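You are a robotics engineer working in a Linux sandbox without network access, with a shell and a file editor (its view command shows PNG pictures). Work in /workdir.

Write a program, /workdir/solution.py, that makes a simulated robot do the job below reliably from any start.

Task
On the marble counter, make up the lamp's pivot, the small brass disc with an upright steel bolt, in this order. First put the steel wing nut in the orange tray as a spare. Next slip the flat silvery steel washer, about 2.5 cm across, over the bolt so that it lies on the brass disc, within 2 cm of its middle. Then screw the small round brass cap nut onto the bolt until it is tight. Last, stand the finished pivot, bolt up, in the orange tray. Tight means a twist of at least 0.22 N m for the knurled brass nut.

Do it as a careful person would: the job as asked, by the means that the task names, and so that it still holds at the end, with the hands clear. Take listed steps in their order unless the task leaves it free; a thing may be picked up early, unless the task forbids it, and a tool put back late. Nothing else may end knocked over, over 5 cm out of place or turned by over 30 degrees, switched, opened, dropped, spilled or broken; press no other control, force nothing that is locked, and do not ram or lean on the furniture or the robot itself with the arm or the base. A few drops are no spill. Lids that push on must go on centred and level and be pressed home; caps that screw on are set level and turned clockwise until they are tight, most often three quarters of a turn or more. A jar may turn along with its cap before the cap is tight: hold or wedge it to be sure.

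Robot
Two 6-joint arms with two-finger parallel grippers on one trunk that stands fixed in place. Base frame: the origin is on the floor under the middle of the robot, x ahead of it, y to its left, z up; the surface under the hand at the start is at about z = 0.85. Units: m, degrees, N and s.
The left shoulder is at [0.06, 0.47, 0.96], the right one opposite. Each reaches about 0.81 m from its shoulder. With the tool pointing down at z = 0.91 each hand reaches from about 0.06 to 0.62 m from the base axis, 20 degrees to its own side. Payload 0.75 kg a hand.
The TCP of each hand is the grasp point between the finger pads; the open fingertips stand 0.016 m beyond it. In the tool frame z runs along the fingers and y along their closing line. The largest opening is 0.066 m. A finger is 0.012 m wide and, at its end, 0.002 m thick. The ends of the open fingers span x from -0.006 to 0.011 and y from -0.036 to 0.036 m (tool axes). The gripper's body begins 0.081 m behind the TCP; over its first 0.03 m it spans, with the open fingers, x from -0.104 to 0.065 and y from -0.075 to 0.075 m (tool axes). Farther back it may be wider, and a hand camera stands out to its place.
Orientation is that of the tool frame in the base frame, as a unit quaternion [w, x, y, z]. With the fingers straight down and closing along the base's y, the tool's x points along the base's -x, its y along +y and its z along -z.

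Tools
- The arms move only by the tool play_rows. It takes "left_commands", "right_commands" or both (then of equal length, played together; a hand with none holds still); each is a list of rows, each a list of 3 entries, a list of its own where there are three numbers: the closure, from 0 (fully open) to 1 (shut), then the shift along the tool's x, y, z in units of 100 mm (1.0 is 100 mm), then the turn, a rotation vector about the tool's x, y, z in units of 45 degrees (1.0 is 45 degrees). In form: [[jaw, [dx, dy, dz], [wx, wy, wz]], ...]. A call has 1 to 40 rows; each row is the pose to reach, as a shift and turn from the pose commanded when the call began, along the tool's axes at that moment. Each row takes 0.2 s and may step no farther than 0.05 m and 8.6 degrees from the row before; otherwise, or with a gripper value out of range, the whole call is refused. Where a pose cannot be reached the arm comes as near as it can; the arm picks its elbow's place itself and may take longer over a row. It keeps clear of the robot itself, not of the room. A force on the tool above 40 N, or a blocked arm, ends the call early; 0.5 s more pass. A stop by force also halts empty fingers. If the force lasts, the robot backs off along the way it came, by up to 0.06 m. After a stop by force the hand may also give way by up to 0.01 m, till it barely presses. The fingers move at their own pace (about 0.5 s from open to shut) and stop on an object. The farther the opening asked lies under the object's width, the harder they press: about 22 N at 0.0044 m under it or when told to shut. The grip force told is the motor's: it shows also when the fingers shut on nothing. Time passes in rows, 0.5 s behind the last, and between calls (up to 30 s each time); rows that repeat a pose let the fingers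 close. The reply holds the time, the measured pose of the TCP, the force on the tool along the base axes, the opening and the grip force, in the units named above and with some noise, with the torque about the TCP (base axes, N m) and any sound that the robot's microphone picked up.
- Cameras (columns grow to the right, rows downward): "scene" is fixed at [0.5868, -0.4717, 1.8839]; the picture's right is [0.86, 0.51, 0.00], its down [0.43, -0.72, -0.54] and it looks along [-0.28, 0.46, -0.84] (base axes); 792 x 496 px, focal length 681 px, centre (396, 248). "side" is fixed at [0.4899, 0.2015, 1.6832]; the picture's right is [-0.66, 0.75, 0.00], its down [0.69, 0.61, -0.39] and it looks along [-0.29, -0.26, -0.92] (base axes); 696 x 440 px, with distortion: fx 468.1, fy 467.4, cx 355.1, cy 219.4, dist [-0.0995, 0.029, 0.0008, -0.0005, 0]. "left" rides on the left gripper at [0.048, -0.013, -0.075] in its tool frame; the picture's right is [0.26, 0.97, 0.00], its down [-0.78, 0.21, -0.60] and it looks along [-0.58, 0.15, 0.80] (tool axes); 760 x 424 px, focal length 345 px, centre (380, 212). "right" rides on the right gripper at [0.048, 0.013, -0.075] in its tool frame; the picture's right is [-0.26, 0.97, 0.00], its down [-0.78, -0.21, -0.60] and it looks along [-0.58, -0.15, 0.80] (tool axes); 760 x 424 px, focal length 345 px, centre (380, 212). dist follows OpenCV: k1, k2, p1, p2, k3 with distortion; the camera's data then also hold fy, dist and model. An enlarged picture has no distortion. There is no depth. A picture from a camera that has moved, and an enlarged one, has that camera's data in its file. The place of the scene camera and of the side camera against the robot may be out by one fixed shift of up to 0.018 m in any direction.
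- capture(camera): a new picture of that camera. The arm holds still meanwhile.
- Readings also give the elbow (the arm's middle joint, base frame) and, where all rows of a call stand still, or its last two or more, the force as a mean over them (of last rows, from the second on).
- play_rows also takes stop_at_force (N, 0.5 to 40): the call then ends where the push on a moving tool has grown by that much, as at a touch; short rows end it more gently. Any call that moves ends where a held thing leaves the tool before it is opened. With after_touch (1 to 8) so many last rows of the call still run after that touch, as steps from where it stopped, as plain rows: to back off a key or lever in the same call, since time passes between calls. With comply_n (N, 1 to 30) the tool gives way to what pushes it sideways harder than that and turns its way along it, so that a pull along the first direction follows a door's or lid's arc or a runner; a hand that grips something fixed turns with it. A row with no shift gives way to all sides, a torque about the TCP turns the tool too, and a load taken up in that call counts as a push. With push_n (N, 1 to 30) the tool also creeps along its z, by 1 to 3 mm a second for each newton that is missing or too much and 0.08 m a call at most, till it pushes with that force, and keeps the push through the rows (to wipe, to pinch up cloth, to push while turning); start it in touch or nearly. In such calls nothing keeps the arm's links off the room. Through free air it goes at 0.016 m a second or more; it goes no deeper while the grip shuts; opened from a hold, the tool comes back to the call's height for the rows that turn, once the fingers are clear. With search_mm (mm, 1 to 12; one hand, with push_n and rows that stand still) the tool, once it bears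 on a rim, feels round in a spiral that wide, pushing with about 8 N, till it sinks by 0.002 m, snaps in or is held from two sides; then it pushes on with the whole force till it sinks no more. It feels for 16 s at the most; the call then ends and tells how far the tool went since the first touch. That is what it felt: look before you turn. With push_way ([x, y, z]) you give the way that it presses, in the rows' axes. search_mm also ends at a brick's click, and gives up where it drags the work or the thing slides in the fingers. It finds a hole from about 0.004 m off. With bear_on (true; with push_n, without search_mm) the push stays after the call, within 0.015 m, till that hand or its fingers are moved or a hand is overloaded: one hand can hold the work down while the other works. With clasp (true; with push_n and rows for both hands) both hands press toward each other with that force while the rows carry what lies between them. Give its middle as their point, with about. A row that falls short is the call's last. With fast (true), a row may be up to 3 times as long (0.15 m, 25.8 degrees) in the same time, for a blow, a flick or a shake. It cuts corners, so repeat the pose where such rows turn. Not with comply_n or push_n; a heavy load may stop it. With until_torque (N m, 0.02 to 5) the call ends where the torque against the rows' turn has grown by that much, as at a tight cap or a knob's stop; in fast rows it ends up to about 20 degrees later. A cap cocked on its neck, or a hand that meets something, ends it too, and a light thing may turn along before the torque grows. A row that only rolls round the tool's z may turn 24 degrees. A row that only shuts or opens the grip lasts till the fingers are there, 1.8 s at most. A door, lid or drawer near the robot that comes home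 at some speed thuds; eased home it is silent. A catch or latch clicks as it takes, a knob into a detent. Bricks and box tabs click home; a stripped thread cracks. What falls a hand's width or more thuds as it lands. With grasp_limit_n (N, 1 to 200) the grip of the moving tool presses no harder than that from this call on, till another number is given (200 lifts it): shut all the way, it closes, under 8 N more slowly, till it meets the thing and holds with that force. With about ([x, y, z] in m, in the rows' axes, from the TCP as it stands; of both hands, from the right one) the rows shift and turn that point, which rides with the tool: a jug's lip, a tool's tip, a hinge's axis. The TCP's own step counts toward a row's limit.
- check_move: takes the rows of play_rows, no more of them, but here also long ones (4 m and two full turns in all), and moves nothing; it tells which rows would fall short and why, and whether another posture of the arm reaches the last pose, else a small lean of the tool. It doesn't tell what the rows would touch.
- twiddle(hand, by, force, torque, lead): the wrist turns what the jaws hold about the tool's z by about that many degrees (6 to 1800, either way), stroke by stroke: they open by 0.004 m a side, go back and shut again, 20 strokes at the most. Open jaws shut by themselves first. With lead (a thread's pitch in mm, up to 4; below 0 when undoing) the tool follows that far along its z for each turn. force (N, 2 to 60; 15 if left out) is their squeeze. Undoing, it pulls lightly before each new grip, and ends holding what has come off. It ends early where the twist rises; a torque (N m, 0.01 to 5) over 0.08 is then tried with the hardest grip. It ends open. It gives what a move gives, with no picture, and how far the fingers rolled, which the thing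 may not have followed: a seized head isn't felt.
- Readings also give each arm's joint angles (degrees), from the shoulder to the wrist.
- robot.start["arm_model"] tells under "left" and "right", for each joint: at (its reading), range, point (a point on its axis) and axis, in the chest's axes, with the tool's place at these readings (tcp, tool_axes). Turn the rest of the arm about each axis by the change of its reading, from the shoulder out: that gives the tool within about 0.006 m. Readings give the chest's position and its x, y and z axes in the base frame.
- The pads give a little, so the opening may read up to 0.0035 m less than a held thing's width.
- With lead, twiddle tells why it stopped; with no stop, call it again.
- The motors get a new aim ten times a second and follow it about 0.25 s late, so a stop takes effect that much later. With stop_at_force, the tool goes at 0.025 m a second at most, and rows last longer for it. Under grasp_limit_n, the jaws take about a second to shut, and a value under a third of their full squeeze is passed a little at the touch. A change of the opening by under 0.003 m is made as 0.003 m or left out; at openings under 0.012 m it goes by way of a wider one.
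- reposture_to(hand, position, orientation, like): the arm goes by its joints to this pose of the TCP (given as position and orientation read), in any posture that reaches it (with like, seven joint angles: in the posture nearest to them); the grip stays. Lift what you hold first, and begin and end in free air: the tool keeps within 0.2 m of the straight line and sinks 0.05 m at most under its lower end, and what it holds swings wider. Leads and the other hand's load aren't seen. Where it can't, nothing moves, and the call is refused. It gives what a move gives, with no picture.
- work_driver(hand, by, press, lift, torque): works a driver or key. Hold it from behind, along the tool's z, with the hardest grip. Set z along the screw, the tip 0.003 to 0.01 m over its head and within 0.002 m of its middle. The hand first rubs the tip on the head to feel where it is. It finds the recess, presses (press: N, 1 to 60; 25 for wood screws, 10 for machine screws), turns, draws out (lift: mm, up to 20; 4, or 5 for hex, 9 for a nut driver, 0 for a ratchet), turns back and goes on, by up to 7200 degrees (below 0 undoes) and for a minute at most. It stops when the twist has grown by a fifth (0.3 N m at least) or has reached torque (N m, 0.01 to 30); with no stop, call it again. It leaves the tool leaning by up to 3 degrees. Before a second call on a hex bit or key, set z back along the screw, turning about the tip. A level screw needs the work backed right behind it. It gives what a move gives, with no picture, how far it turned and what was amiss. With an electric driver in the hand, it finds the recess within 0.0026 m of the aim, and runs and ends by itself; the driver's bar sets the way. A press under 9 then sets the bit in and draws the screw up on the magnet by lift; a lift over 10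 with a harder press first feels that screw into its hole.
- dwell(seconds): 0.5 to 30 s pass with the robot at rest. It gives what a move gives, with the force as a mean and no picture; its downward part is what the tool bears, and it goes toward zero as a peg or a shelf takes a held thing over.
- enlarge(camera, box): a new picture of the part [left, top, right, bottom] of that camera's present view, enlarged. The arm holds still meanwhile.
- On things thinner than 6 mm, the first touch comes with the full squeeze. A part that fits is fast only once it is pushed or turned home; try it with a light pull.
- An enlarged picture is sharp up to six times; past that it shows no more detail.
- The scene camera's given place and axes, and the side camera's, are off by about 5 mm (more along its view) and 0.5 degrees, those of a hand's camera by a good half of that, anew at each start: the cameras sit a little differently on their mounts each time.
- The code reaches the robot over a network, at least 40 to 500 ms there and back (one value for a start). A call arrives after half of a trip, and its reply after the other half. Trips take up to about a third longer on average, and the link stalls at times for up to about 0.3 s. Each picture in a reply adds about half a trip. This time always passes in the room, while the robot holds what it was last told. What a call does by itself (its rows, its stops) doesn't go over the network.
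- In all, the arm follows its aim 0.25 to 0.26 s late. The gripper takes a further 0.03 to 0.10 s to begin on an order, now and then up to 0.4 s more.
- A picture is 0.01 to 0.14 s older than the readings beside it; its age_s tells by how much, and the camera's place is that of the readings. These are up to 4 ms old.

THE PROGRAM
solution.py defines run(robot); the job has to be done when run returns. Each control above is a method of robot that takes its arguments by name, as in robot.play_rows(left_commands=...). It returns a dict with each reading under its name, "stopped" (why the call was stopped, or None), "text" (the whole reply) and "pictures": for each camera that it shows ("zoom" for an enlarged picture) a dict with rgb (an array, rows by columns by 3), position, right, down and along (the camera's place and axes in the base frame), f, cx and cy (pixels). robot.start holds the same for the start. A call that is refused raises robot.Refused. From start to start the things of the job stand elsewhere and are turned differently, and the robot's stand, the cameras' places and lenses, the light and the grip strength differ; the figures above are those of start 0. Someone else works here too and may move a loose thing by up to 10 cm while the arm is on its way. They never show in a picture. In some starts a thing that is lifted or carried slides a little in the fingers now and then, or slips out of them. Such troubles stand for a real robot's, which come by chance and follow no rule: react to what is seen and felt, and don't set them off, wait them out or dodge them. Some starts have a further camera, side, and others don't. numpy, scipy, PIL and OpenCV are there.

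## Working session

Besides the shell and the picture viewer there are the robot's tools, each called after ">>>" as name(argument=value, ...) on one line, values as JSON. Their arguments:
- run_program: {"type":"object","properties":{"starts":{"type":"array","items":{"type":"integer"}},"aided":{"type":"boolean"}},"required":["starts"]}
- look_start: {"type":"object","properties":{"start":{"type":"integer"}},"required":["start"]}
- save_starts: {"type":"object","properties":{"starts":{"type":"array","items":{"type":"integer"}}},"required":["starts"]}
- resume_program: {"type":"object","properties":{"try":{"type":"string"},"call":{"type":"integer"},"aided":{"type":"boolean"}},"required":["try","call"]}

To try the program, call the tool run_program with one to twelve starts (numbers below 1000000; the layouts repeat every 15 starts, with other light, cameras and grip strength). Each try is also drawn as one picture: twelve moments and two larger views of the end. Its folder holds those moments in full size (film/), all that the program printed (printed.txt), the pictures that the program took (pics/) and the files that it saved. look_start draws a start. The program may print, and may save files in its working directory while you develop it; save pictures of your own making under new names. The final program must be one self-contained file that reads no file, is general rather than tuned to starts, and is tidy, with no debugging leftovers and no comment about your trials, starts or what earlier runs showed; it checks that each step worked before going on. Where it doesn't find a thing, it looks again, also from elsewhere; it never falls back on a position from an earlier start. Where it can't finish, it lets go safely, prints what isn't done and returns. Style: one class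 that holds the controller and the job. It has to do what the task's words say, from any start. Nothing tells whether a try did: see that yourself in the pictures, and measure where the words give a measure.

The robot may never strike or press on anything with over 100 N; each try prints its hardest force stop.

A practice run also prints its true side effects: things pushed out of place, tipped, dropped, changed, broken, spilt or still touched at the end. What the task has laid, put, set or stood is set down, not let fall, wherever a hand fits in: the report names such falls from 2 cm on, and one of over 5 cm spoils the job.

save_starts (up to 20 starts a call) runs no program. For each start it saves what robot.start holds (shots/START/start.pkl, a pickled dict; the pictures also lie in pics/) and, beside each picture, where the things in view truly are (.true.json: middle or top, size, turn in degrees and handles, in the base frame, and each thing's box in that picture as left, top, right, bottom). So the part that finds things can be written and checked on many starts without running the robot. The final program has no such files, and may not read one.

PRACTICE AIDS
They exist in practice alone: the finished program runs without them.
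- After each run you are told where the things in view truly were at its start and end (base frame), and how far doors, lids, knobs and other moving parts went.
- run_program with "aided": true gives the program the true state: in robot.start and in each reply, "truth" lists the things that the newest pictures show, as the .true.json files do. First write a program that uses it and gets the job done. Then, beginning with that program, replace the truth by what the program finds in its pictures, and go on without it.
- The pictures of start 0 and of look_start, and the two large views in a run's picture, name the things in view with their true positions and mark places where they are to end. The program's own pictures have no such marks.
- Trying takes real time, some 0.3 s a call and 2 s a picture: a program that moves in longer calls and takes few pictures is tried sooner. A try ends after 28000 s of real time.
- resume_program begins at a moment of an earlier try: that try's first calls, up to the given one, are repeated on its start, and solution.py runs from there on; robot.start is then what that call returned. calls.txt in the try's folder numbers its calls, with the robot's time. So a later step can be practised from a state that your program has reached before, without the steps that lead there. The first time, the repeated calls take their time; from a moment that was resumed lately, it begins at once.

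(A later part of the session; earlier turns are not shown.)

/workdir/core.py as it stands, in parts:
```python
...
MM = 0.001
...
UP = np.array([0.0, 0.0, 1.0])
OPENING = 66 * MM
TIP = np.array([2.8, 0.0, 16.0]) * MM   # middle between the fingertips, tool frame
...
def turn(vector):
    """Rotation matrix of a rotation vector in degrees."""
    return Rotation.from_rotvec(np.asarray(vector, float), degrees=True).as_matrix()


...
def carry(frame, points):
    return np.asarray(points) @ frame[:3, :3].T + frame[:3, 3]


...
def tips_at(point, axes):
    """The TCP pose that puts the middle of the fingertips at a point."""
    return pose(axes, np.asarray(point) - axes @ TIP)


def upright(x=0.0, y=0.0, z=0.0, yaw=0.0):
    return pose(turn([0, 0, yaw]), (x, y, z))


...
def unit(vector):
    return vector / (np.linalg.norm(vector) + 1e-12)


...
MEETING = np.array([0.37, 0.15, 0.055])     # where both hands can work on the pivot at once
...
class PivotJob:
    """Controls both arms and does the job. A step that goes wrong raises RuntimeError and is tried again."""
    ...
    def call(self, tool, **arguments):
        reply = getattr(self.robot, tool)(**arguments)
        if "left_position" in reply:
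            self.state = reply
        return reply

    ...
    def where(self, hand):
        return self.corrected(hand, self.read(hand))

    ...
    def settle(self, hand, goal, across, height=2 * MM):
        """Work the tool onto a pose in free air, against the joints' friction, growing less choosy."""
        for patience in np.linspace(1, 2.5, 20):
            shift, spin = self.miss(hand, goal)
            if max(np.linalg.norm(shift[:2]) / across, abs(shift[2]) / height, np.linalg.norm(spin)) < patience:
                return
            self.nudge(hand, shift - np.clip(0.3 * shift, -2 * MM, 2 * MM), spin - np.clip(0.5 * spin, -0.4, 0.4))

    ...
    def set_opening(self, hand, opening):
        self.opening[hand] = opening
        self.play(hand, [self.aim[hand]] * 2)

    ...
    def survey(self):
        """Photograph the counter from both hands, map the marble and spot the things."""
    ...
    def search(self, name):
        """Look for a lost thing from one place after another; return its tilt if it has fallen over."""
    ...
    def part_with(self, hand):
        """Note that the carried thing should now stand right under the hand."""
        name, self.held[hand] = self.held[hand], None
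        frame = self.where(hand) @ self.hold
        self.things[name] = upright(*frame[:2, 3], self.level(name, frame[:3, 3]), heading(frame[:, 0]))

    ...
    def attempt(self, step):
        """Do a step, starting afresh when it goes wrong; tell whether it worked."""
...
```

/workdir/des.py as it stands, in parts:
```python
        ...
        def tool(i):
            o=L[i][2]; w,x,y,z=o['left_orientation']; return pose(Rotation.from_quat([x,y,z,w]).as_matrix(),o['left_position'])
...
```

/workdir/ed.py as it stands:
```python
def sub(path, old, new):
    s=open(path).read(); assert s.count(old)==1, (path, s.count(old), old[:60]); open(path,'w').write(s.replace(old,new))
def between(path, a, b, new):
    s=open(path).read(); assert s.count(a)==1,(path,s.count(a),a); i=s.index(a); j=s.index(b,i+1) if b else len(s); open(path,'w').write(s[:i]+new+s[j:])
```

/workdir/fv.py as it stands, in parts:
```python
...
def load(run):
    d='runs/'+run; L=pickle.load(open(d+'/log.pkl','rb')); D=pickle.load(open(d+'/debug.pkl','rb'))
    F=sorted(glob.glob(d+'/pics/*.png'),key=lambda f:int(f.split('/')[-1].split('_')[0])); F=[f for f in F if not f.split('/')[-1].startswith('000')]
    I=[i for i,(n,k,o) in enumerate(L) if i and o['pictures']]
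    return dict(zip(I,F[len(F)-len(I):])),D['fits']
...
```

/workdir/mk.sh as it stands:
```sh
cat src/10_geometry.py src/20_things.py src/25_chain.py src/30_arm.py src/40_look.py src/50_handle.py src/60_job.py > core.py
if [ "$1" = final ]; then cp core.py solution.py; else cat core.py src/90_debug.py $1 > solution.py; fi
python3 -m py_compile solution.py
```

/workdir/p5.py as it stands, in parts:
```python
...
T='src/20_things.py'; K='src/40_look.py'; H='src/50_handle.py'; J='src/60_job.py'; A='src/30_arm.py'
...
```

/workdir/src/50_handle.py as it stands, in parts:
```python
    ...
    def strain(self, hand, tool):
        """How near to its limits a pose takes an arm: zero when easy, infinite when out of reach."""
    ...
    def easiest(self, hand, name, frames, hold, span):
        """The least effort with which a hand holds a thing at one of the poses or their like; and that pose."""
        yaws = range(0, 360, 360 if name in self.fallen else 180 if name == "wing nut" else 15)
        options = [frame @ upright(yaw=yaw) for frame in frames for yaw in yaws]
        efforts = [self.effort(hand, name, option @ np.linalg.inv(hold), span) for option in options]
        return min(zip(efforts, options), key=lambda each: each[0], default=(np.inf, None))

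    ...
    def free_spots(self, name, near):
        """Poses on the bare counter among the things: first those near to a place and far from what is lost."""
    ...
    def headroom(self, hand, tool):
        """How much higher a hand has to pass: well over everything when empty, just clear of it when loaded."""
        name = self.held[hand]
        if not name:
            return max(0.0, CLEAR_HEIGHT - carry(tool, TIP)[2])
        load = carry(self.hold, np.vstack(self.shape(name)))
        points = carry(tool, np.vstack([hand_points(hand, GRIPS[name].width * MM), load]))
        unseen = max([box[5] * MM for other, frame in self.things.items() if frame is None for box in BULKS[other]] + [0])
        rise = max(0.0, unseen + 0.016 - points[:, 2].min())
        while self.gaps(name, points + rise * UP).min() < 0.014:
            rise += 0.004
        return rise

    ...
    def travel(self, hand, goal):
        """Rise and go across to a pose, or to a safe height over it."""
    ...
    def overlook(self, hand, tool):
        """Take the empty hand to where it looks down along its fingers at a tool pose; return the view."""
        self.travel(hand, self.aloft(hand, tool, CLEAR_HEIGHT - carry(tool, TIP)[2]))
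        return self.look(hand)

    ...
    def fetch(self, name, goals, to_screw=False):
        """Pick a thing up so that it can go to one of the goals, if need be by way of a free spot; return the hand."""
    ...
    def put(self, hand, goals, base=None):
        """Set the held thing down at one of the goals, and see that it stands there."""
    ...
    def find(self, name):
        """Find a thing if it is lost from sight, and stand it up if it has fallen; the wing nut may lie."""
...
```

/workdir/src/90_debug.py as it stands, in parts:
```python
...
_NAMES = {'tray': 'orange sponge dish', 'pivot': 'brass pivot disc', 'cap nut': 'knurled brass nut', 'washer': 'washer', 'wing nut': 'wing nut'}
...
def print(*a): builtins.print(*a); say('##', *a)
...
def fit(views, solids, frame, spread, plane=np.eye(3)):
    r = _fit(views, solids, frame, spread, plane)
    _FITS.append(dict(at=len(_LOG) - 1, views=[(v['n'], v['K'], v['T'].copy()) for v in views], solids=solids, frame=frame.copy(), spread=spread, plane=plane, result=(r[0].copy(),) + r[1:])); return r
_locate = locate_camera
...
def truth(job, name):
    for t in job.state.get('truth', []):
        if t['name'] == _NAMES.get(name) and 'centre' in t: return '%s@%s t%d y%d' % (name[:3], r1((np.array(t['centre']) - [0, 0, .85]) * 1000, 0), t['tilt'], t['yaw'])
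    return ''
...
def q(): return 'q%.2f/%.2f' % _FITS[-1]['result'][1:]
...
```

```bash
cd /workdir && python3 - <<'E'
import glob,re,collections
D=collections.defaultdict(list)
for f in sorted(glob.glob('runs/0[12]*/out.txt')):
    if '023_' in f or '022_' in f: continue
    for l in open(f):
        m=re.search(r'^(\d+) .*sight_hold x\d+ q([\d.]+)/\S+ hold\(([^)]*)\) up\(([^)]*)\) (\w+)@',l)
        if m: D[m[5]].append((f.split('/')[1],int(m[1]),float(m[2]),[float(x) for x in m[3].split()],[float(x) for x in m[4].split()]))
import numpy as np
for n,L in D.items():
    h={'win':5,'was':1.2,'cap':5.5,'piv':54}[n]
    P=np.array([np.array(e[3])+h*np.r_[np.sin(np.radians(e[4])),-np.sqrt(1-(np.sin(np.radians(e[4]))**2).sum())] for e in L]); m=np.median(P,0)
    print(n,len(L),m.round(1),np.percentile(P,[1,10,90,99],axis=0).round(1).tolist())
    d=np.linalg.norm(P-m,axis=1)
    for k in np.argsort(-d)[:4]: print('   ',L[k],P[k].round(1))
E
awk '/DROP washer/{f=1} f' runs/023_start2/out.txt | cut -c1-180 | head -60
```

```text
win 60 [ 4.2  0.1 12.9] [[0.7, -0.4, 9.7], [1.1, -0.1, 11.0], [6.2, 0.2, 15.8], [7.6, 0.5, 17.7]]
    ('016_start1', 143, 0.6, [0.3, -0.0, 22.8], [6.7, 0.0]) [ 0.9  0.  17.8]
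    ('016_start1', 137, 0.51, [0.4, 0.1, 22.6], [8.1, 0.0]) [ 1.1  0.1 17.6]
    ('018_start17', 67, 0.55, [0.9, 0.0, 21.1], [1.4, 0.0]) [ 1.   0.  16.1]
    ('021_start32', 87, 0.59, [10.2, 0.2, 19.8], [-29.5, -0.0]) [ 7.7  0.2 15.4]
was 70 [ 3.4  0.2 14.8] [[1.3, -0.2, 13.3], [2.5, 0.0, 14.6], [4.5, 0.3, 15.8], [5.1, 0.6, 16.5]]
    ('018_start11', 140, 0.86, [0.6, -0.0, 16.0], [-1.7, -0.0]) [ 0.6 -0.  14.8]
    ('017_start8', 129, 0.86, [5.3, 0.3, 15.0], [-1.6, -0.0]) [ 5.3  0.3 13.8]
    ('017_start2', 341, 0.91, [4.5, 0.1, 14.4], [-0.9, -0.0]) [ 4.5  0.1 13.2]
    ('017_start2', 137, 0.77, [2.2, 0.5, 17.5], [0.1, 0.0]) [ 2.2  0.5 16.3]
cap 60 [-0.4  0.4 12.8] [[-1.7, -0.2, 10.9], [-1.1, 0.2, 11.5], [0.9, 0.7, 14.4], [1.2, 0.9, 19.2]]
    ('018_start12', 209, 0.6, [1.0, 0.7, 24.9], [0.0, 0.0]) [ 1.   0.7 19.4]
    ('018_start12', 216, 0.59, [1.1, 0.7, 24.5], [0.0, 0.0]) [ 1.1  0.7 19. ]
    ('021_start31', 206, 0.58, [-1.4, 0.3, 21.6], [0.0, -0.0]) [-1.4  0.3 16.1]
    ('021_start31', 215, 0.58, [-1.3, 0.6, 21.2], [0.0, -0.0]) [-1.3  0.6 15.7]
piv 154 [1.6 0.3 6.5] [[-3.3, -0.3, 3.6], [-1.0, 0.0, 4.4], [4.8, 0.8, 8.4], [6.1, 1.3, 9.9]]
    ('018_start14', 521, 0.87, [-3.3, 0.4, 59.5], [-0.6, 0.0]) [-3.9  0.4  5.5]
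    ('021_start35', 598, 0.65, [29.3, 0.6, 58.6], [-30.2, 0.0]) [ 2.1  0.6 11.9]
    ('018_start21', 447, 0.88, [1.2, 0.2, 61.8], [5.8, -0.0]) [6.7 0.2 8.1]
    ('018_start25', 679, 0.66, [41.0, 0.5, 43.7], [-41.2, 0.0]) [5.4 0.5 3.1]
163   ## DROP washer was@(476 142 76) t1 y-77 -> was@(463 142 1) t0 y-77
163   travel x6 L tips(474.7 143.7 75.8) z(-0.2 -0.3) r7 lag(-0 1 16) F(11 -9 -3) w0.0 
163 ## Trouble: the washer has slipped from the fingers.
163 > clear_hands  t354
164  set_opening x1 L tips(474.9 144.3 76.0) z(-0.1 -0.2) r7 lag(-0 0 16) F(16 -12 -0) w38.1 grip0
166  travel x2 L tips(474.0 143.9 96.7) z(-0.6 -0.4) r7 lag(1 0 3) F(-15 12 -6) w38.1 
168 > lay_washer  t364
169  travel x1 L tips(445.6 143.9 99.5) z(-0.3 -0.1) r-40 lag(-1 0 15) F(22 -18 4) w38.1 
172  seek x0 pivot q0.40/0.48 False piv@(517 73 30) t0 y3
172  sight RAISED q0.40/0.48
172 ## Trouble: the pivot is not where it was expected.
172 > clear_hands  t374
172 > lay_washer  t374
172  > search pivot t374
175   travel x3 L tips(287.3 118.7 164.7) z(-7.7 0.5) r-49 lag(-3 3 10) F(13 -17 3) w66.0 
180   seek x1 pivot q0.82/1.00 (515.8 76.4 0.0) piv@(517 73 30) t0 y3
180  > pick pivot left t394
182   travel x2 L tips(502.8 87.1 115.4) z(13.2 -13.9) r5 lag(2 -0 -1) F(-17 16 -4) w44.0 
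185   sight x1 pivot q0.80/0.49 at(515.4 76.2) moved(0.0 0.0) piv@(517 73 30) t0 y3
187   settle x2 miss(-1.1 0.0 -2.1) L tips(510.7 82.0 83.2) z(14.3 -14.4) r5 lag(-1 1 -7) F(4 -2 6) w44.0
190   sight x1 pivot q0.78/0.56 at(515.5 76.1) moved(0.0 0.0) piv@(517 73 30) t0 y3
193   settle x3 miss(1.6 -0.1 2.1) L tips(514.1 76.1 55.9) z(13.8 -13.8) r5 lag(2 0 -2) F(-5 4 2) w44.0
196   sight x1 pivot q0.84/0.61 at(515.7 76.1) moved(0.1 0.0) piv@(517 73 30) t0 y3
199   settle x3 miss(-0.3 0.4 -0.3) L tips(519.7 72.1 52.4) z(14.6 -14.4) r5 lag(1 2 -4) F(5 -6 6) w44.0
200   lower x1 miss(-0.9 -0.1 -0.9) L tips(520.1 72.8 50.2) z(14.4 -14.3) r5 lag(1 1 -5) F(-12 9 -0) w44.0 
202   lower x2 miss(-0.4 -0.7 1.8) L tips(519.3 73.6 44.2) z(13.9 -13.9) r5 lag(1 1 -3) F(-19 16 -2) w44.0 
203   set_opening x1 L tips(519.4 73.6 44.2) z(13.9 -13.8) r5 lag(1 1 -3) F(-11 10 0) w8.7 grip33
203  > put left t445
206   !! play_rows stopped in row 6 (left hand): the held thing left the tool; the commanded pose is now the measured one
207   travel x4 L tips(473.6 75.3 62.3) z(13.8 -14.1) r2 lag(-0 -1 -0) F(-4 5 -2) w0.0 
207 ## Trouble: the pivot has slipped from the fingers.
207 > clear_hands  t457
208  set_opening x1 L tips(473.6 75.4 62.2) z(13.8 -13.9) r2 lag(-0 -1 -0) F(3 -3 2) w44.3 grip0
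210  travel x2 L tips(463.7 83.3 104.7) z(14.1 -14.4) r2 lag(0 2 13) F(18 -18 4) w44.3 
212 > lay_washer  t469
212  > pick pivot left t469
213   travel x1 L tips(464.2 83.3 110.2) z(7.5 -7.8) r2 lag(1 -0 -6) F(-20 19 -8) w44.3 
217   seek x1 pivot q0.77/0.79 (484.7 76.9 0.0) piv@(487 74 30) t0 y-6
217   sight x2 pivot q0.77/0.79 at(484.7 76.9) moved(0.1 0.0) piv@(487 74 30) t0 y-6
217 ## Trouble: the pivot is not where it was expected.
217 > clear_hands  t481
217 > lay_washer  t481
217  > pick pivot left t481
218   travel x1 L tips(478.2 81.2 117.2) z(7.3 -7.6) r2 lag(2 0 -7) F(-21 20 -9) w44.3 
221   sight x1 pivot q0.91/0.61 at(484.8 76.9) moved(0.0 0.0) piv@(487 74 30) t0 y-6
224   settle x3 miss(-1.5 -0.9 0.6) L tips(484.0 80.1 79.3) z(7.4 -7.0) r2 lag(-2 0 -8) F(-2 2 2) w44.3
227   sight x1 pivot q0.74/0.66 at(484.9 76.9) moved(0.0 0.0) piv@(487 74 30) t0 y-6
230   settle x3 miss(1.2 -0.7 1.9) L tips(484.2 77.0 54.9) z(7.0 -6.7) r2 lag(0 -1 -6) F(-12 11 0) w44.3
233   sight x1 pivot q0.78/0.72 at(484.9 76.7) moved(0.0 0.1) piv@(487 74 30) t0 y-6
236   settle x3 miss(-0.3 -0.1 -1.1) L tips(487.7 74.3 52.0) z(7.3 -7.6) r2 lag(1 -0 16) F(24 -22 2) w44.3
245   press x1 -3 L tips(488.8 73.7 54.7) z(7.6 -8.0) r2 lag(1 -0 2) F(-15 14 -6) w44.3
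245   lower x9 miss(-1.6 0.7 -6.5) L tips(488.8 73.7 54.7) z(7.6 -8.0) r2 lag(1 -0 2) F(-15 14 -6) w44.3 
248   settle x3 miss(0.1 -0.3 0.2) L tips(487.3 74.6 50.7) z(7.6 -7.5) r2 lag(-1 -1 4) F(-6 5 -3) w44.3
254   lower x6 miss(0.3 -0.3 -0.8) L tips(487.0 74.7 49.0) z(7.4 -7.4) r2 lag(-1 -0 -10) F(-4 3 5) w44.3 
255   lower x1 miss(0.5 0.1 -0.3) L tips(486.5 74.6 45.2) z(7.0 -7.1) r2 lag(-1 0 -8) F(-7 6 2) w44.3 
256   set_opening x1 L tips(486.4 75.0 44.3) z(6.9 -7.0) r2 lag(-1 -0 -7) F(-20 19 -0) w8.7 grip33
256  > put left t563
259   travel x3 L tips(393.6 78.2 62.6) z(7.3 -7.4) r-6 lag(-1 -1 13) F(16 -19 0) w8.7 piv@(394 78 48) t0 y-5
262   sight_hold x1 q0.86/0.29 hold(12.8 0.0 59.2) up(-9.6 -0.0) piv@(394 78 48) t0 y-6
266   settle x4 miss(1.4 -0.3 1.8) L tips(390.5 78.4 50.4) z(6.6 -6.9) r-5 lag(0 0 -5) F(-10 11 -2) w8.7
```

```bash
cd /workdir && grep -n -B14 -A16 "wrist was stopped" runs/023_start13/out.txt | cut -d- -f2- | cut -c1-190; echo; awk '/DROP cap/{f=1} f' runs/023_start5/out.txt | cut -c1-180 | head -24
```

```text
539   travel x2 L tips(340.5 135.7 100.8) z(0.3 -0.2) r-49 lag(-0 -2 -1) F(-8 13 -3) w44.2 
543   sight x1 pivot q0.77/1.00 at(340.5 133.8) moved(0.0 0.0) piv@(341 136 30) t0 y-41 cap@(341 136 59) t0 y78
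544   nut_height x1 q0.53/1.00 48.9
546   settle x2 miss(-0.7 0.7 -1.2) L tips(339.9 134.6 61.6) z(0.2 -0.3) r-1 lag(-3 1 -5) F(1 -1 6) w44.2
549   sight x1 pivot q0.73/1.00 at(340.6 133.8) moved(0.0 0.0) piv@(341 136 30) t0 y-41 cap@(341 136 59) t0 y78
551   settle x2 miss(0.3 -0.5 -1.5) L tips(339.5 135.2 55.8) z(0.5 -0.3) r-1 lag(-2 1 -6) F(3 -2 6) w44.2
553   lower x2 miss(0.6 -0.8 -0.7) L tips(339.0 135.8 52.3) z(0.4 -0.3) r-1 lag(-2 0 -6) F(2 -1 6) w44.2 
557   settle x4 miss(0.3 0.6 0.9) L tips(339.5 134.0 53.4) z(0.4 -0.5) r-0 lag(0 -1 -0) F(-10 11 -2) w44.2
559   lower x2 miss(-0.4 0.8 -0.6) L tips(340.0 134.1 52.2) z(0.3 -0.3) r-0 lag(-1 -1 -3) F(-8 11 -0) w44.2 
561   lower x2 miss(-0.6 1.0 0.4) L tips(339.9 134.3 48.0) z(-0.1 0.1) r-0 lag(-1 -1 -2) F(-8 12 0) w44.2 
563   set_opening x1 L tips(342.7 129.1 47.3) z(-0.2 0.2) r-160 lag(-1 -0 -2) F(-3 5 3) w26.4 grip26
564   press x1 9 L tips(342.7 128.9 47.2) z(-0.5 -0.0) r-160 lag(-5 2 -11) F(6 -6 16) w26.4
565   !! play_rows stopped in row 40 (left hand): the held thing left the tool; the commanded pose is now the measured one
565   stroke x2 cap@(319 138 59) t0 y169 piv@(319 138 30) t0 y51
249:565 ## Trouble: the left wrist was stopped.
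565 > clear_hands  t1271
566  set_opening x1 L tips(343.2 132.1 39.6) z(-1.1 0.6) r152 lag(-1 -0 0) F(3 -4 1) w43.8 grip0
568  travel x2 L tips(342.1 132.3 97.7) z(-1.2 0.9) r152 lag(2 -1 2) F(-2 3 -4) w43.8 
570 > screw_nut  t1279
570  > run_nut_down  t1279
573   travel x3 L tips(340.2 133.5 101.1) z(0.0 -0.2) r-49 lag(0 0 -1) F(-1 0 0) w43.8 
578   seek x1 pivot q0.85/0.64 (317.8 135.0 0.0) piv@(318 138 30) t0 y51
578   sight x2 pivot q0.85/0.64 at(317.8 135.0) moved(0.0 0.0) piv@(318 138 30) t0 y51 cap@(318 138 59) t0 y169
578 ## Trouble: the pivot is not where it was expected.
578 > clear_hands  t1298
578 > screw_nut  t1298
578  > run_nut_down  t1298
579   travel x1 L tips(319.6 134.8 100.7) z(0.3 -0.1) r-51 lag(-2 0 10) F(12 -14 2) w43.8 
583   sight x1 pivot q0.77/0.93 at(317.7 135.1) moved(0.0 0.0) piv@(318 138 30) t0 y51 cap@(318 138 59) t0 y169
584   nut_height x1 q0.53/1.00 49.4
587   settle x3 miss(-0.3 1.2 -1.1) L tips(316.7 135.4 62.0) z(0.3 -0.4) r-1 lag(-3 1 -7) F(1 1 4) w43.8

256   ## DROP cap nut cap@(369 194 89) t0 y-90 -> cap@(358 197 9) t0 y-90
256   travel x5 L tips(368.0 194.1 81.1) z(-0.1 -0.2) r2 lag(2 -0 -2) F(-5 3 1) w0.0 
256 ## Trouble: the cap nut has slipped from the fingers.
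256 > clear_hands  t539
257  set_opening x1 L tips(368.1 194.0 81.1) z(-0.1 -0.2) r2 lag(1 -0 -2) F(-5 4 0) w44.1 grip0
259  travel x2 L tips(367.3 195.1 97.3) z(-0.1 -0.1) r2 lag(1 -1 3) F(-3 2 -2) w44.1 
261 > screw_nut  t546
261  > start_nut  t546
261   > pick cap nut left t546
262    travel x1 L tips(367.1 195.1 98.4) z(-0.2 0.2) r-28 lag(0 -2 2) F(0 1 -0) w44.1 
265    seek x0 cap nut q0.31/1.00 False cap@(358 197 9) t0 y-90
265    sight RAISED q0.31/1.00
265 ## Trouble: the cap nut is not where it was expected.
265 > clear_hands  t554
265 > screw_nut  t554
265  > run_nut_down  t554
266   travel x1 L tips(419.6 184.0 101.5) z(0.1 -0.1) r-39 lag(2 -0 -2) F(-16 11 -5) w44.1 
270   sight x1 pivot q0.85/1.00 at(422.3 183.8) moved(0.0 -0.0) piv@(421 184 30) t0 y-173
271   > search cap nut t563
274    travel x3 L tips(288.1 219.9 165.9) z(-7.3 -0.2) r-45 lag(-4 1 5) F(12 -10 4) w65.9 
278    seek x0 cap nut q0.06/1.00 False cap@(358 197 9) t0 y-90
279    travel x1 L tips(286.3 123.0 165.5) z(-7.4 0.7) r-50 lag(-1 -3 -0) F(-10 14 -7) w65.9 
283    seek x0 cap nut q0.06/1.00 False cap@(358 197 9) t0 y-90
284    travel x1 L tips(287.8 33.0 167.3) z(-7.3 2.0) r-49 lag(-3 -2 -2) F(-13 24 -11) w65.9 
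```

```bash
cd /workdir && python3 - <<'E'
import pickle
L=pickle.load(open('runs/023_start0/log.pkl','rb'))
for i in range(646,658):
    t,k,o=L[i]; T={x['name']:x for x in o.get('truth',[]) if 'centre' in x}
    print(i,t,o.get('left_position'),o.get('left_width'),[T[n]['centre'] for n in('brass pivot disc','orange sponge dish') if n in T])
E
```

```text
646 play_rows [0.4213, 0.1675, 0.9127] 0.0437 [[0.419, 0.174, 0.88], [0.351, -0.04, 0.861]]
647 play_rows [0.4213, 0.1673, 0.9127] 0.0269 [[0.42, 0.174, 0.88], [0.351, -0.04, 0.861]]
648 play_rows [0.4186, 0.1689, 0.9244] 0.0269 [[0.416, 0.175, 0.892], [0.351, -0.04, 0.861]]
649 play_rows [0.4188, 0.1684, 0.9266] 0.0437 [[0.416, 0.175, 0.88], [0.351, -0.04, 0.861]]
650 dwell [0.4192, 0.1683, 0.9271] 0.0437 [[0.416, 0.175, 0.88], [0.351, -0.04, 0.861]]
651 play_rows [0.4193, 0.1684, 0.9278] 0.026 [[0.416, 0.176, 0.88], [0.351, -0.04, 0.861]]
652 play_rows [0.4038, 0.1247, 0.9282] 0.026 [[0.401, 0.133, 0.88], [0.351, -0.04, 0.861]]
653 play_rows [0.3872, 0.0792, 0.9466] 0.026 [[0.384, 0.087, 0.898], [0.351, -0.04, 0.861]]
654 play_rows [0.3727, 0.0332, 0.9478] 0.026 [[0.37, 0.042, 0.899], [0.346, -0.056, 0.861]]
655 play_rows [0.3564, -0.0107, 0.9472] 0.026 [[0.354, -0.001, 0.898], [0.333, -0.096, 0.861]]
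656 play_rows [0.3405, -0.0571, 0.947] 0.0 [[0.329, 0.008, 0.88], [0.307, -0.109, 0.861]]
657 play_rows [0.3398, -0.0573, 0.9476] 0.0 [[0.329, 0.008, 0.88], [0.307, -0.109, 0.861]]
```

```bash
cd /workdir && python3 - <<'E'
from ed import *
sub('src/90_debug.py',"views=[(v['n'], v['K']","views=[(v.get('n'), v['K']")
sub('src/50_handle.py',"unseen + 0.016 - points","unseen + 0.018 - points")
sub('src/50_handle.py',".min() < 0.014:",".min() < 0.018:")
E
cat > exp_fall.py <<'E'
def prepare(robot): return PivotJob(robot)
def experiment(j):
    j.survey(); rng=np.random.default_rng()
    def tilt(name): return next((t['tilt'] for t in j.state['truth'] if t['name']==_NAMES[name] and 'centre' in t),-1)
    def drop(name, goal, lean):
        hand=j.fetch(name, lambda s:[goal])
        g=j.easiest(hand,name,[goal],j.hold,j.span)[1]; tool=g@np.linalg.inv(j.hold); tips=carry(tool,TIP)
        across=unit(np.cross(tips-j.arms[hand][0],UP))
        for l in range(lean,-1,-5):
            t=tips_at(tips,turn(l*across)@tool[:3,:3])
            if j.strain(hand,t)<np.inf: break
        j.travel(hand,t); j.settle(hand,t,3*MM); a=truth(j,name)
        j.set_opening(hand,OPENING); j.call('dwell',seconds=2); j.part_with(hand); j.overlook(hand,j.where(hand)); j.call('capture',camera='scene'); j.call('dwell',seconds=.5); print(name,a,'->',truth(j,name))
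    def bring(name):
        j.find(name); spots=j.free_spots(name,MEETING)[:5]; j.put(j.fetch(name,lambda _:spots),spots)
    name=['cap nut','pivot'][int(j.robot.start['left_position'][0]*1e4)%2]
    drop('wing nut',j.things['tray']@upright(rng.uniform(-.04,.04),rng.choice([-1,1])*rng.uniform(.043,.048),.032,rng.uniform(0,180)),0)
    print(j.attempt(j.stow_wing_nut),truth(j,'wing nut'))
    spot_=j.free_spots(name,MEETING*[1,.5,0])[0]
    drop(name,spot_@upright(z=.02 if name=='cap nut' else .015),70)
    print(j.attempt(lambda:bring(name)),truth(j,name))
    j.attempt(j.withdraw)
E
sh mk.sh exp_fall.py
```

```text
(no output)
```

>>> run_program(starts=[1,3,4,6,11,14], aided=true)

```text
start 1: the program ran to its end; ended at 1012 s after 647 calls; force stops 0; side effects: none; picture: runs/024_start1/film.png
truly, at the start (base frame, m): wing nut middle [0.37, 0.029, 0.86], turned 112.0 degrees; orange sponge dish middle [0.338, -0.083, 0.861], turned -166.0 degrees; washer middle [0.283, 0.155, 0.851], turned 48.0 degrees; brass pivot disc middle [0.392, 0.106, 0.88], turned -68.0 degrees; orange sponge dish top [0.338, -0.083, 0.853], turned -166.0 degrees; knurled brass nut middle [0.33, 0.2, 0.859], turned -90.0 degrees; lamp arm middle [0.483, 0.338, 0.882], turned -172.0 degrees; lamp arm middle [0.473, 0.418, 0.882], turned -166.0 degrees; plywood offcut middle [0.303, -0.302, 0.856], turned -90.0 degrees; two-pin lamp plug middle [0.599, 0.256, 0.857], turned -90.0 degrees; brass hub cover middle [0.652, 0.362, 0.913], turned -172.0 degrees; crumpled clear wrapper middle [0.6, 0.083, 0.854]; long brown board middle [0.681, 0.25, 0.877], turned -75.0 degrees; white carrier bag middle [0.435, 0.599, 0.877]; wood block middle [0.666, 0.013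, 0.861], turned -90.0 degrees
truly, at the end (base frame, m): wing nut middle [0.333, -0.095, 0.86], turned 150.0 degrees; orange sponge dish middle [0.347, -0.085, 0.861], turned -166.0 degrees; washer middle [0.283, 0.155, 0.851], turned 48.0 degrees; brass pivot disc middle [0.392, 0.106, 0.88], turned -68.0 degrees; orange sponge dish top [0.347, -0.085, 0.853], turned -166.0 degrees; plywood offcut middle [0.303, -0.302, 0.856], turned -90.0 degrees; lamp arm middle [0.473, 0.418, 0.882], turned -166.0 degrees; lamp arm middle [0.483, 0.338, 0.882], turned -172.0 degrees; knurled brass nut middle [0.344, 0.154, 0.859], turned -84.0 degrees; white carrier bag middle [0.435, 0.599, 0.877]; two-pin lamp plug middle [0.599, 0.256, 0.857], turned -90.0 degrees; brass hub cover middle [0.652, 0.362, 0.913], turned -172.0 degrees; heat gun middle [0.422, 0.7, 0.881], turned -98.0 degrees; heat gun cord middle [0.279, 0.433, 0.585]
truly, parts that move: left cupboard door turns from 0 (shut) to 100 (open) degrees: 2.2 at the start, 2.2 to 2.2 on the way, 2.2 at the end
wing nut win@(326 -41 41) t1 y138 -> win@(319 0 5) t114 y-157
Trouble: the wing nut is not where it was expected.
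Trouble: the wing nut caught on something on its way down.
Trouble: the place for the wing nut is out of reach.
Trouble: the wing nut is not where it was expected.
Trouble: the wing nut is nowhere to be seen.
Trouble: the wing nut is not where it was expected.
Trouble: the wing nut is not where it was expected.
Trouble: the wing nut is not where it was expected.
Trouble: the wing nut is not where it was expected.
Trouble: the wing nut is nowhere to be seen.
False win@(333 -95 10) t90 y150
cap nut cap@(356 49 27) t35 y-96 -> cap@(365 32 9) t0 y-91
Trouble: the cap nut is not where it was expected.
True cap@(344 154 9) t0 y-84

start 3: the program ran to its end; ended at 337 s after 259 calls; force stops 0; side effects: none; picture: runs/024_start3/film.png
truly, at the start (base frame, m): wing nut middle [0.447, 0.071, 0.86], turned -148.0 degrees; orange sponge dish middle [0.332, -0.063, 0.861], turned 88.0 degrees; washer middle [0.367, 0.043, 0.851], turned -88.0 degrees; brass pivot disc middle [0.408, 0.17, 0.88], turned -119.0 degrees; orange sponge dish top [0.332, -0.063, 0.853], turned 88.0 degrees; knurled brass nut middle [0.33, 0.2, 0.859], turned -90.0 degrees; plywood offcut middle [0.303, -0.302, 0.856], turned -90.0 degrees; lamp arm middle [0.483, 0.338, 0.882], turned -172.0 degrees; lamp arm middle [0.473, 0.418, 0.882], turned -166.0 degrees; crumpled clear wrapper middle [0.6, 0.083, 0.854]; two-pin lamp plug middle [0.599, 0.257, 0.857], turned -90.0 degrees; wood block middle [0.666, 0.013, 0.861], turned -90.0 degrees; brass hub cover middle [0.652, 0.362, 0.913], turned -172.0 degrees
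truly, at the end (base frame, m): wing nut middle [0.332, -0.097, 0.864], turned -47.0 degrees; orange sponge dish middle [0.333, -0.063, 0.861], turned 88.0 degrees; washer middle [0.367, 0.043, 0.851], turned -88.0 degrees; brass pivot disc middle [0.377, 0.152, 0.88], turned -120.0 degrees; orange sponge dish top [0.333, -0.063, 0.853], turned 88.0 degrees; plywood offcut middle [0.303, -0.302, 0.856], turned -90.0 degrees; knurled brass nut middle [0.33, 0.2, 0.859], turned -90.0 degrees; lamp arm middle [0.473, 0.418, 0.882], turned -166.0 degrees; lamp arm middle [0.483, 0.338, 0.882], turned -172.0 degrees; white carrier bag middle [0.435, 0.599, 0.877]; two-pin lamp plug middle [0.599, 0.257, 0.857], turned -90.0 degrees; brass hub cover middle [0.652, 0.362, 0.913], turned -172.0 degrees; heat gun middle [0.422, 0.7, 0.881], turned -98.0 degrees; heat gun cord middle [0.279, 0.433, 0.585]
truly, parts that move: left cupboard door turns from 0 (shut) to 100 (open) degrees: 2.2 at the start, 2.2 to 2.2 on the way, 2.2 at the end
wing nut win@(291 -26 38) t2 y34 -> win@(267 -16 10) t0 y27
Trouble: the wing nut is not where it was expected.
True win@(332 -97 14) t0 y-47
pivot piv@(380 98 48) t36 y-123 -> piv@(395 82 30) t0 y-120
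True piv@(377 152 30) t0 y-120

start 4: the program ran to its end; ended at 1518 s after 891 calls; force stops 0; side effects: pivot/cap tipped; picture: runs/024_start4/film.png
truly, at the start (base frame, m): wing nut middle [0.291, 0.191, 0.86], turned -35.0 degrees; orange sponge dish middle [0.4, 0.016, 0.861], turned 178.0 degrees; washer middle [0.27, 0.118, 0.851], turned -120.0 degrees; brass pivot disc middle [0.39, 0.142, 0.88], turned 141.0 degrees; orange sponge dish top [0.4, 0.016, 0.853], turned 178.0 degrees; knurled brass nut middle [0.33, 0.25, 0.859], turned -90.0 degrees; plywood offcut middle [0.303, -0.252, 0.856], turned -90.0 degrees; lamp arm middle [0.483, 0.388, 0.882], turned -172.0 degrees; lamp arm middle [0.473, 0.468, 0.882], turned -166.0 degrees; two-pin lamp plug middle [0.599, 0.307, 0.857], turned -90.0 degrees; crumpled clear wrapper middle [0.6, 0.133, 0.854]; brass hub cover middle [0.652, 0.412, 0.913], turned -172.0 degrees; wood block middle [0.666, 0.063, 0.861], turned -90.0 degrees; long brown board middle [0.681, 0.3, 0.877], turned -75.0 degrees
truly, at the end (base frame, m): wing nut middle [0.361, 0.022, 0.864], turned -47.0 degrees; orange sponge dish middle [0.399, 0.018, 0.861], turned 179.0 degrees; washer middle [0.27, 0.118, 0.851], turned -120.0 degrees; brass pivot disc middle [0.39, 0.142, 0.88], turned 141.0 degrees; orange sponge dish top [0.399, 0.018, 0.853], turned 179.0 degrees; plywood offcut middle [0.303, -0.252, 0.856], turned -90.0 degrees; lamp arm middle [0.483, 0.388, 0.882], turned -172.0 degrees; lamp arm middle [0.473, 0.468, 0.882], turned -166.0 degrees; white carrier bag middle [0.435, 0.649, 0.877]; knurled brass nut middle [0.399, 0.098, 0.864], turned 34.0 degrees; two-pin lamp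 plug middle [0.599, 0.307, 0.857], turned -90.0 degrees; brass hub cover middle [0.652, 0.412, 0.913], turned -172.0 degrees; short batten middle [0.595, 0.585, 0.861], turned -75.0 degrees
truly, parts that move: mixer tap spout turns from 0 (shut) to 60 (open) degrees: 0 at the start, 0 to 0 on the way, 0 at the end
wing nut win@(422 -31 45) t0 y-54 -> win@(425 -47 10) t0 y-70
Trouble: the wing nut is not where it was expected.
True win@(361 22 14) t0 y-47
cap nut cap@(342 100 34) t36 y-96 -> cap@(399 98 14) t90 y34
Trouble: the cap nut is not where it was expected.
Trouble: the cap nut is not where it was expected.
Trouble: the cap nut is not where it was expected.
Trouble: the cap nut is not where it was expected.
Trouble: the cap nut is not where it was expected.
Trouble: the cap nut is nowhere to be seen.
Trouble: the cap nut is not where it was expected.
Trouble: the cap nut is nowhere to be seen.
Trouble: the cap nut is not where it was expected.
Trouble: the cap nut is not where it was expected.
False cap@(399 98 14) t90 y34

start 6: the program ran to its end; ended at 68 s after 43 calls; force stops 0; side effects: none; picture: runs/024_start6/film.png
truly, at the start (base frame, m): wing nut middle [0.3, 0.063, 0.86], turned -13.0 degrees; orange sponge dish middle [0.413, -0.071, 0.861], turned 72.0 degrees; washer middle [0.284, 0.168, 0.851], turned 144.0 degrees; brass pivot disc middle [0.369, 0.126, 0.88], turned -94.0 degrees; orange sponge dish top [0.413, -0.071, 0.853], turned 72.0 degrees; knurled brass nut middle [0.33, 0.2, 0.859], turned -90.0 degrees; lamp arm middle [0.483, 0.338, 0.882], turned -172.0 degrees; plywood offcut middle [0.303, -0.302, 0.856], turned -90.0 degrees; lamp arm middle [0.473, 0.418, 0.882], turned -166.0 degrees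; crumpled clear wrapper middle [0.6, 0.083, 0.854]; two-pin lamp plug middle [0.599, 0.256, 0.857], turned -90.0 degrees; wood block middle [0.666, 0.013, 0.861], turned -90.0 degrees; brass hub cover middle [0.652, 0.362, 0.913], turned -172.0 degrees
truly, at the end (base frame, m): wing nut middle [0.279, 0.008, 0.86], turned -15.0 degrees; orange sponge dish middle [0.413, -0.071, 0.861], turned 72.0 degrees; washer middle [0.284, 0.168, 0.851], turned 144.0 degrees; brass pivot disc middle [0.369, 0.126, 0.88], turned -94.0 degrees; orange sponge dish top [0.413, -0.071, 0.853], turned 72.0 degrees; knurled brass nut middle [0.33, 0.2, 0.859], turned -90.0 degrees; lamp arm middle [0.473, 0.418, 0.882], turned -166.0 degrees; lamp arm middle [0.483, 0.338, 0.882], turned -172.0 degrees; white carrier bag middle [0.435, 0.599, 0.877]; crumpled clear wrapper middle [0.6, 0.083, 0.854]; plywood offcut middle [0.303, -0.302, 0.856], turned -90.0 degrees; two-pin lamp plug middle [0.599, 0.256, 0.857], turned -90.0 degrees; wood block middle [0.666, 0.013, 0.861], turned -90.0 degrees; brass hub cover middle [0.652, 0.362, 0.913], turned -172.0 degrees; heat gun middle [0.422, 0.7, 0.881], turned -98.0 degrees; long brown board middle [0.681, 0.25, 0.877], turned -75.0 degrees
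Traceback (most recent call last):
  File "solution.py", line 1673, in run
    j = prepare(robot); experiment(j)
                        ~~~~~~~~~~^^^
  File "solution.py", line 1697, in experiment
    drop('wing nut',j.things['tray']@upright(rng.uniform(-.04,.04),rng.choice([-1,1])*rng.uniform(.043,.048),.032,rng.uniform(0,180)),0)
    ~~~~^^^^^^^^^^^^^^^^^^^^^^^^^^^^^^^^^^^^^^^^^^^^^^^^^^^^^^^^^^^^^^^^^^^^^^^^^^^^^^^^^^^^^^^^^^^^^^^^^^^^^^^^^^^^^^^^^^^^^^^^^^^^^^^^
  File "solution.py", line 1686, in drop
    hand=j.fetch(name, lambda s:[goal])
  File "solution.py", line 1253, in fetch
    self.pick(name, *way)
    ~~~~~~~~~^^^^^^^^^^^^
  File "solution.py", line 1643, in g
    r = f(j, *a, **k); return r
  File "solution.py", line 1234, in pick
    if self.reach_round(hand, name, hold, (0.035, 0.012)) > 5 * MM:
       ~~~~~~~~~~~~~~~~^^^^^^^^^^^^^^^^^^^^^^^^^^^^^^^^^^
  File "solution.py", line 1225, in reach_round
    self.sight(self.look(hand), name)
    ~~~~~~~~~~^^^^^^^^^^^^^^^^^^^^^^^
  File "solution.py", line 1643, in g
    r = f(j, *a, **k); return r
  File "solution.py", line 1078, in sight
    raise RuntimeError(f"the {name} is not where it was expected")
RuntimeError: the wing nut is not where it was expected

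start 11: the program ran to its end; ended at 374 s after 313 calls; force stops 0; side effects: none; picture: runs/024_start11/film.png
truly, at the start (base frame, m): wing nut middle [0.274, 0.145, 0.86], turned -133.0 degrees; orange sponge dish middle [0.361, -0.093, 0.861], turned 9.0 degrees; washer middle [0.315, 0.085, 0.851], turned 63.0 degrees; brass pivot disc middle [0.401, 0.062, 0.88], turned 8.0 degrees; orange sponge dish top [0.361, -0.093, 0.853], turned 9.0 degrees; knurled brass nut middle [0.33, 0.2, 0.859], turned -90.0 degrees; plywood offcut middle [0.303, -0.302, 0.856], turned -90.0 degrees; lamp arm middle [0.483, 0.338, 0.882], turned -172.0 degrees; lamp arm middle [0.473, 0.418, 0.882], turned -166.0 degrees; two-pin lamp plug middle [0.599, 0.256, 0.857], turned -90.0 degrees; crumpled clear wrapper middle [0.6, 0.083, 0.854]; brass hub cover middle [0.652, 0.362, 0.913], turned -172.0 degrees; long brown board middle [0.681, 0.25, 0.877], turned -75.0 degrees; wood block middle [0.666, 0.013, 0.861], turned -90.0 degrees
truly, at the end (base frame, m): wing nut middle [0.33, -0.097, 0.864], turned 143.0 degrees; orange sponge dish middle [0.361, -0.095, 0.861], turned 8.0 degrees; washer middle [0.315, 0.085, 0.851], turned 63.0 degrees; brass pivot disc middle [0.401, 0.062, 0.88], turned 8.0 degrees; orange sponge dish top [0.361, -0.095, 0.853], turned 8.0 degrees; plywood offcut middle [0.303, -0.302, 0.856], turned -90.0 degrees; lamp arm middle [0.473, 0.418, 0.882], turned -166.0 degrees; lamp arm middle [0.483, 0.338, 0.882], turned -172.0 degrees; knurled brass nut middle [0.361, 0.153, 0.859], turned -48.0 degrees; two-pin lamp plug middle [0.599, 0.256, 0.857], turned -90.0 degrees
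truly, parts that move: left cupboard door turns from 0 (shut) to 100 (open) degrees: 2.2 at the start, 2.2 to 2.2 on the way, 2.2 at the end
wing nut win@(392 -44 37) t2 y-99 -> win@(395 -26 10) t0 y-120
Trouble: the wing nut is not where it was expected.
True win@(330 -97 14) t0 y143
cap nut cap@(337 31 30) t35 y-111 -> cap@(349 11 9) t0 y-98
Trouble: the cap nut is not where it was expected.
True cap@(361 153 9) t0 y-48

start 14: the program ran to its end; ended at 52 s after 42 calls; force stops 0; side effects: none; picture: runs/024_start14/film.png
truly, at the start (base frame, m): wing nut middle [0.279, 0.029, 0.86], turned 155.0 degrees; orange sponge dish middle [0.378, -0.043, 0.861], turned 96.0 degrees; washer middle [0.384, 0.055, 0.851], turned -172.0 degrees; brass pivot disc middle [0.435, 0.116, 0.88], turned 62.0 degrees; orange sponge dish top [0.378, -0.043, 0.853], turned 96.0 degrees; knurled brass nut middle [0.33, 0.2, 0.859], turned -90.0 degrees; lamp arm middle [0.483, 0.338, 0.882], turned -172.0 degrees; lamp arm middle [0.473, 0.418, 0.882], turned -166.0 degrees; plywood offcut middle [0.303, -0.302, 0.856], turned -90.0 degrees; two-pin lamp plug middle [0.599, 0.257, 0.857], turned -90.0 degrees; brass hub cover middle [0.652, 0.362, 0.913], turned -172.0 degrees; white carrier bag middle [0.435, 0.599, 0.877]; long brown board middle [0.681, 0.25, 0.877], turned -75.0 degrees; crumpled clear wrapper middle [0.6, 0.083, 0.854]
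truly, at the end (base frame, m): wing nut middle [0.348, 0.047, 0.86], turned 142.0 degrees; orange sponge dish middle [0.378, -0.043, 0.861], turned 96.0 degrees; washer middle [0.384, 0.055, 0.851], turned -172.0 degrees; brass pivot disc middle [0.435, 0.116, 0.88], turned 62.0 degrees; orange sponge dish top [0.378, -0.043, 0.853], turned 96.0 degrees; knurled brass nut middle [0.33, 0.2, 0.859], turned -90.0 degrees; lamp arm middle [0.473, 0.418, 0.882], turned -166.0 degrees; lamp arm middle [0.483, 0.338, 0.882], turned -172.0 degrees; white carrier bag middle [0.435, 0.599, 0.877]; crumpled clear wrapper middle [0.6, 0.083, 0.854]; plywood offcut middle [0.303, -0.302, 0.856], turned -90.0 degrees; wood block middle [0.666, 0.013, 0.861], turned -90.0 degrees; two-pin lamp plug middle [0.599, 0.257, 0.857], turned -90.0 degrees; heat gun middle [0.422, 0.7, 0.881], turned -98.0 degrees; heat gun cord middle [0.279, 0.433, 0.585]
Traceback (most recent call last):
  File "solution.py", line 1673, in run
    j = prepare(robot); experiment(j)
                        ~~~~~~~~~~^^^
  File "solution.py", line 1697, in experiment
    drop('wing nut',j.things['tray']@upright(rng.uniform(-.04,.04),rng.choice([-1,1])*rng.uniform(.043,.048),.032,rng.uniform(0,180)),0)
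    ~~~~^^^^^^^^^^^^^^^^^^^^^^^^^^^^^^^^^^^^^^^^^^^^^^^^^^^^^^^^^^^^^^^^^^^^^^^^^^^^^^^^^^^^^^^^^^^^^^^^^^^^^^^^^^^^^^^^^^^^^^^^^^^^^^^^
  File "solution.py", line 1686, in drop
    hand=j.fetch(name, lambda s:[goal])
  File "solution.py", line 1253, in fetch
    self.pick(name, *way)
    ~~~~~~~~~^^^^^^^^^^^^
  File "solution.py", line 1643, in g
    r = f(j, *a, **k); return r
  File "solution.py", line 1234, in pick
    if self.reach_round(hand, name, hold, (0.035, 0.012)) > 5 * MM:
       ~~~~~~~~~~~~~~~~^^^^^^^^^^^^^^^^^^^^^^^^^^^^^^^^^^
  File "solution.py", line 1225, in reach_round
    self.sight(self.look(hand), name)
    ~~~~~~~~~~^^^^^^^^^^^^^^^^^^^^^^^
  File "solution.py", line 1643, in g
    r = f(j, *a, **k); return r
  File "solution.py", line 1078, in sight
    raise RuntimeError(f"the {name} is not where it was expected")
RuntimeError: the wing nut is not where it was expected
```

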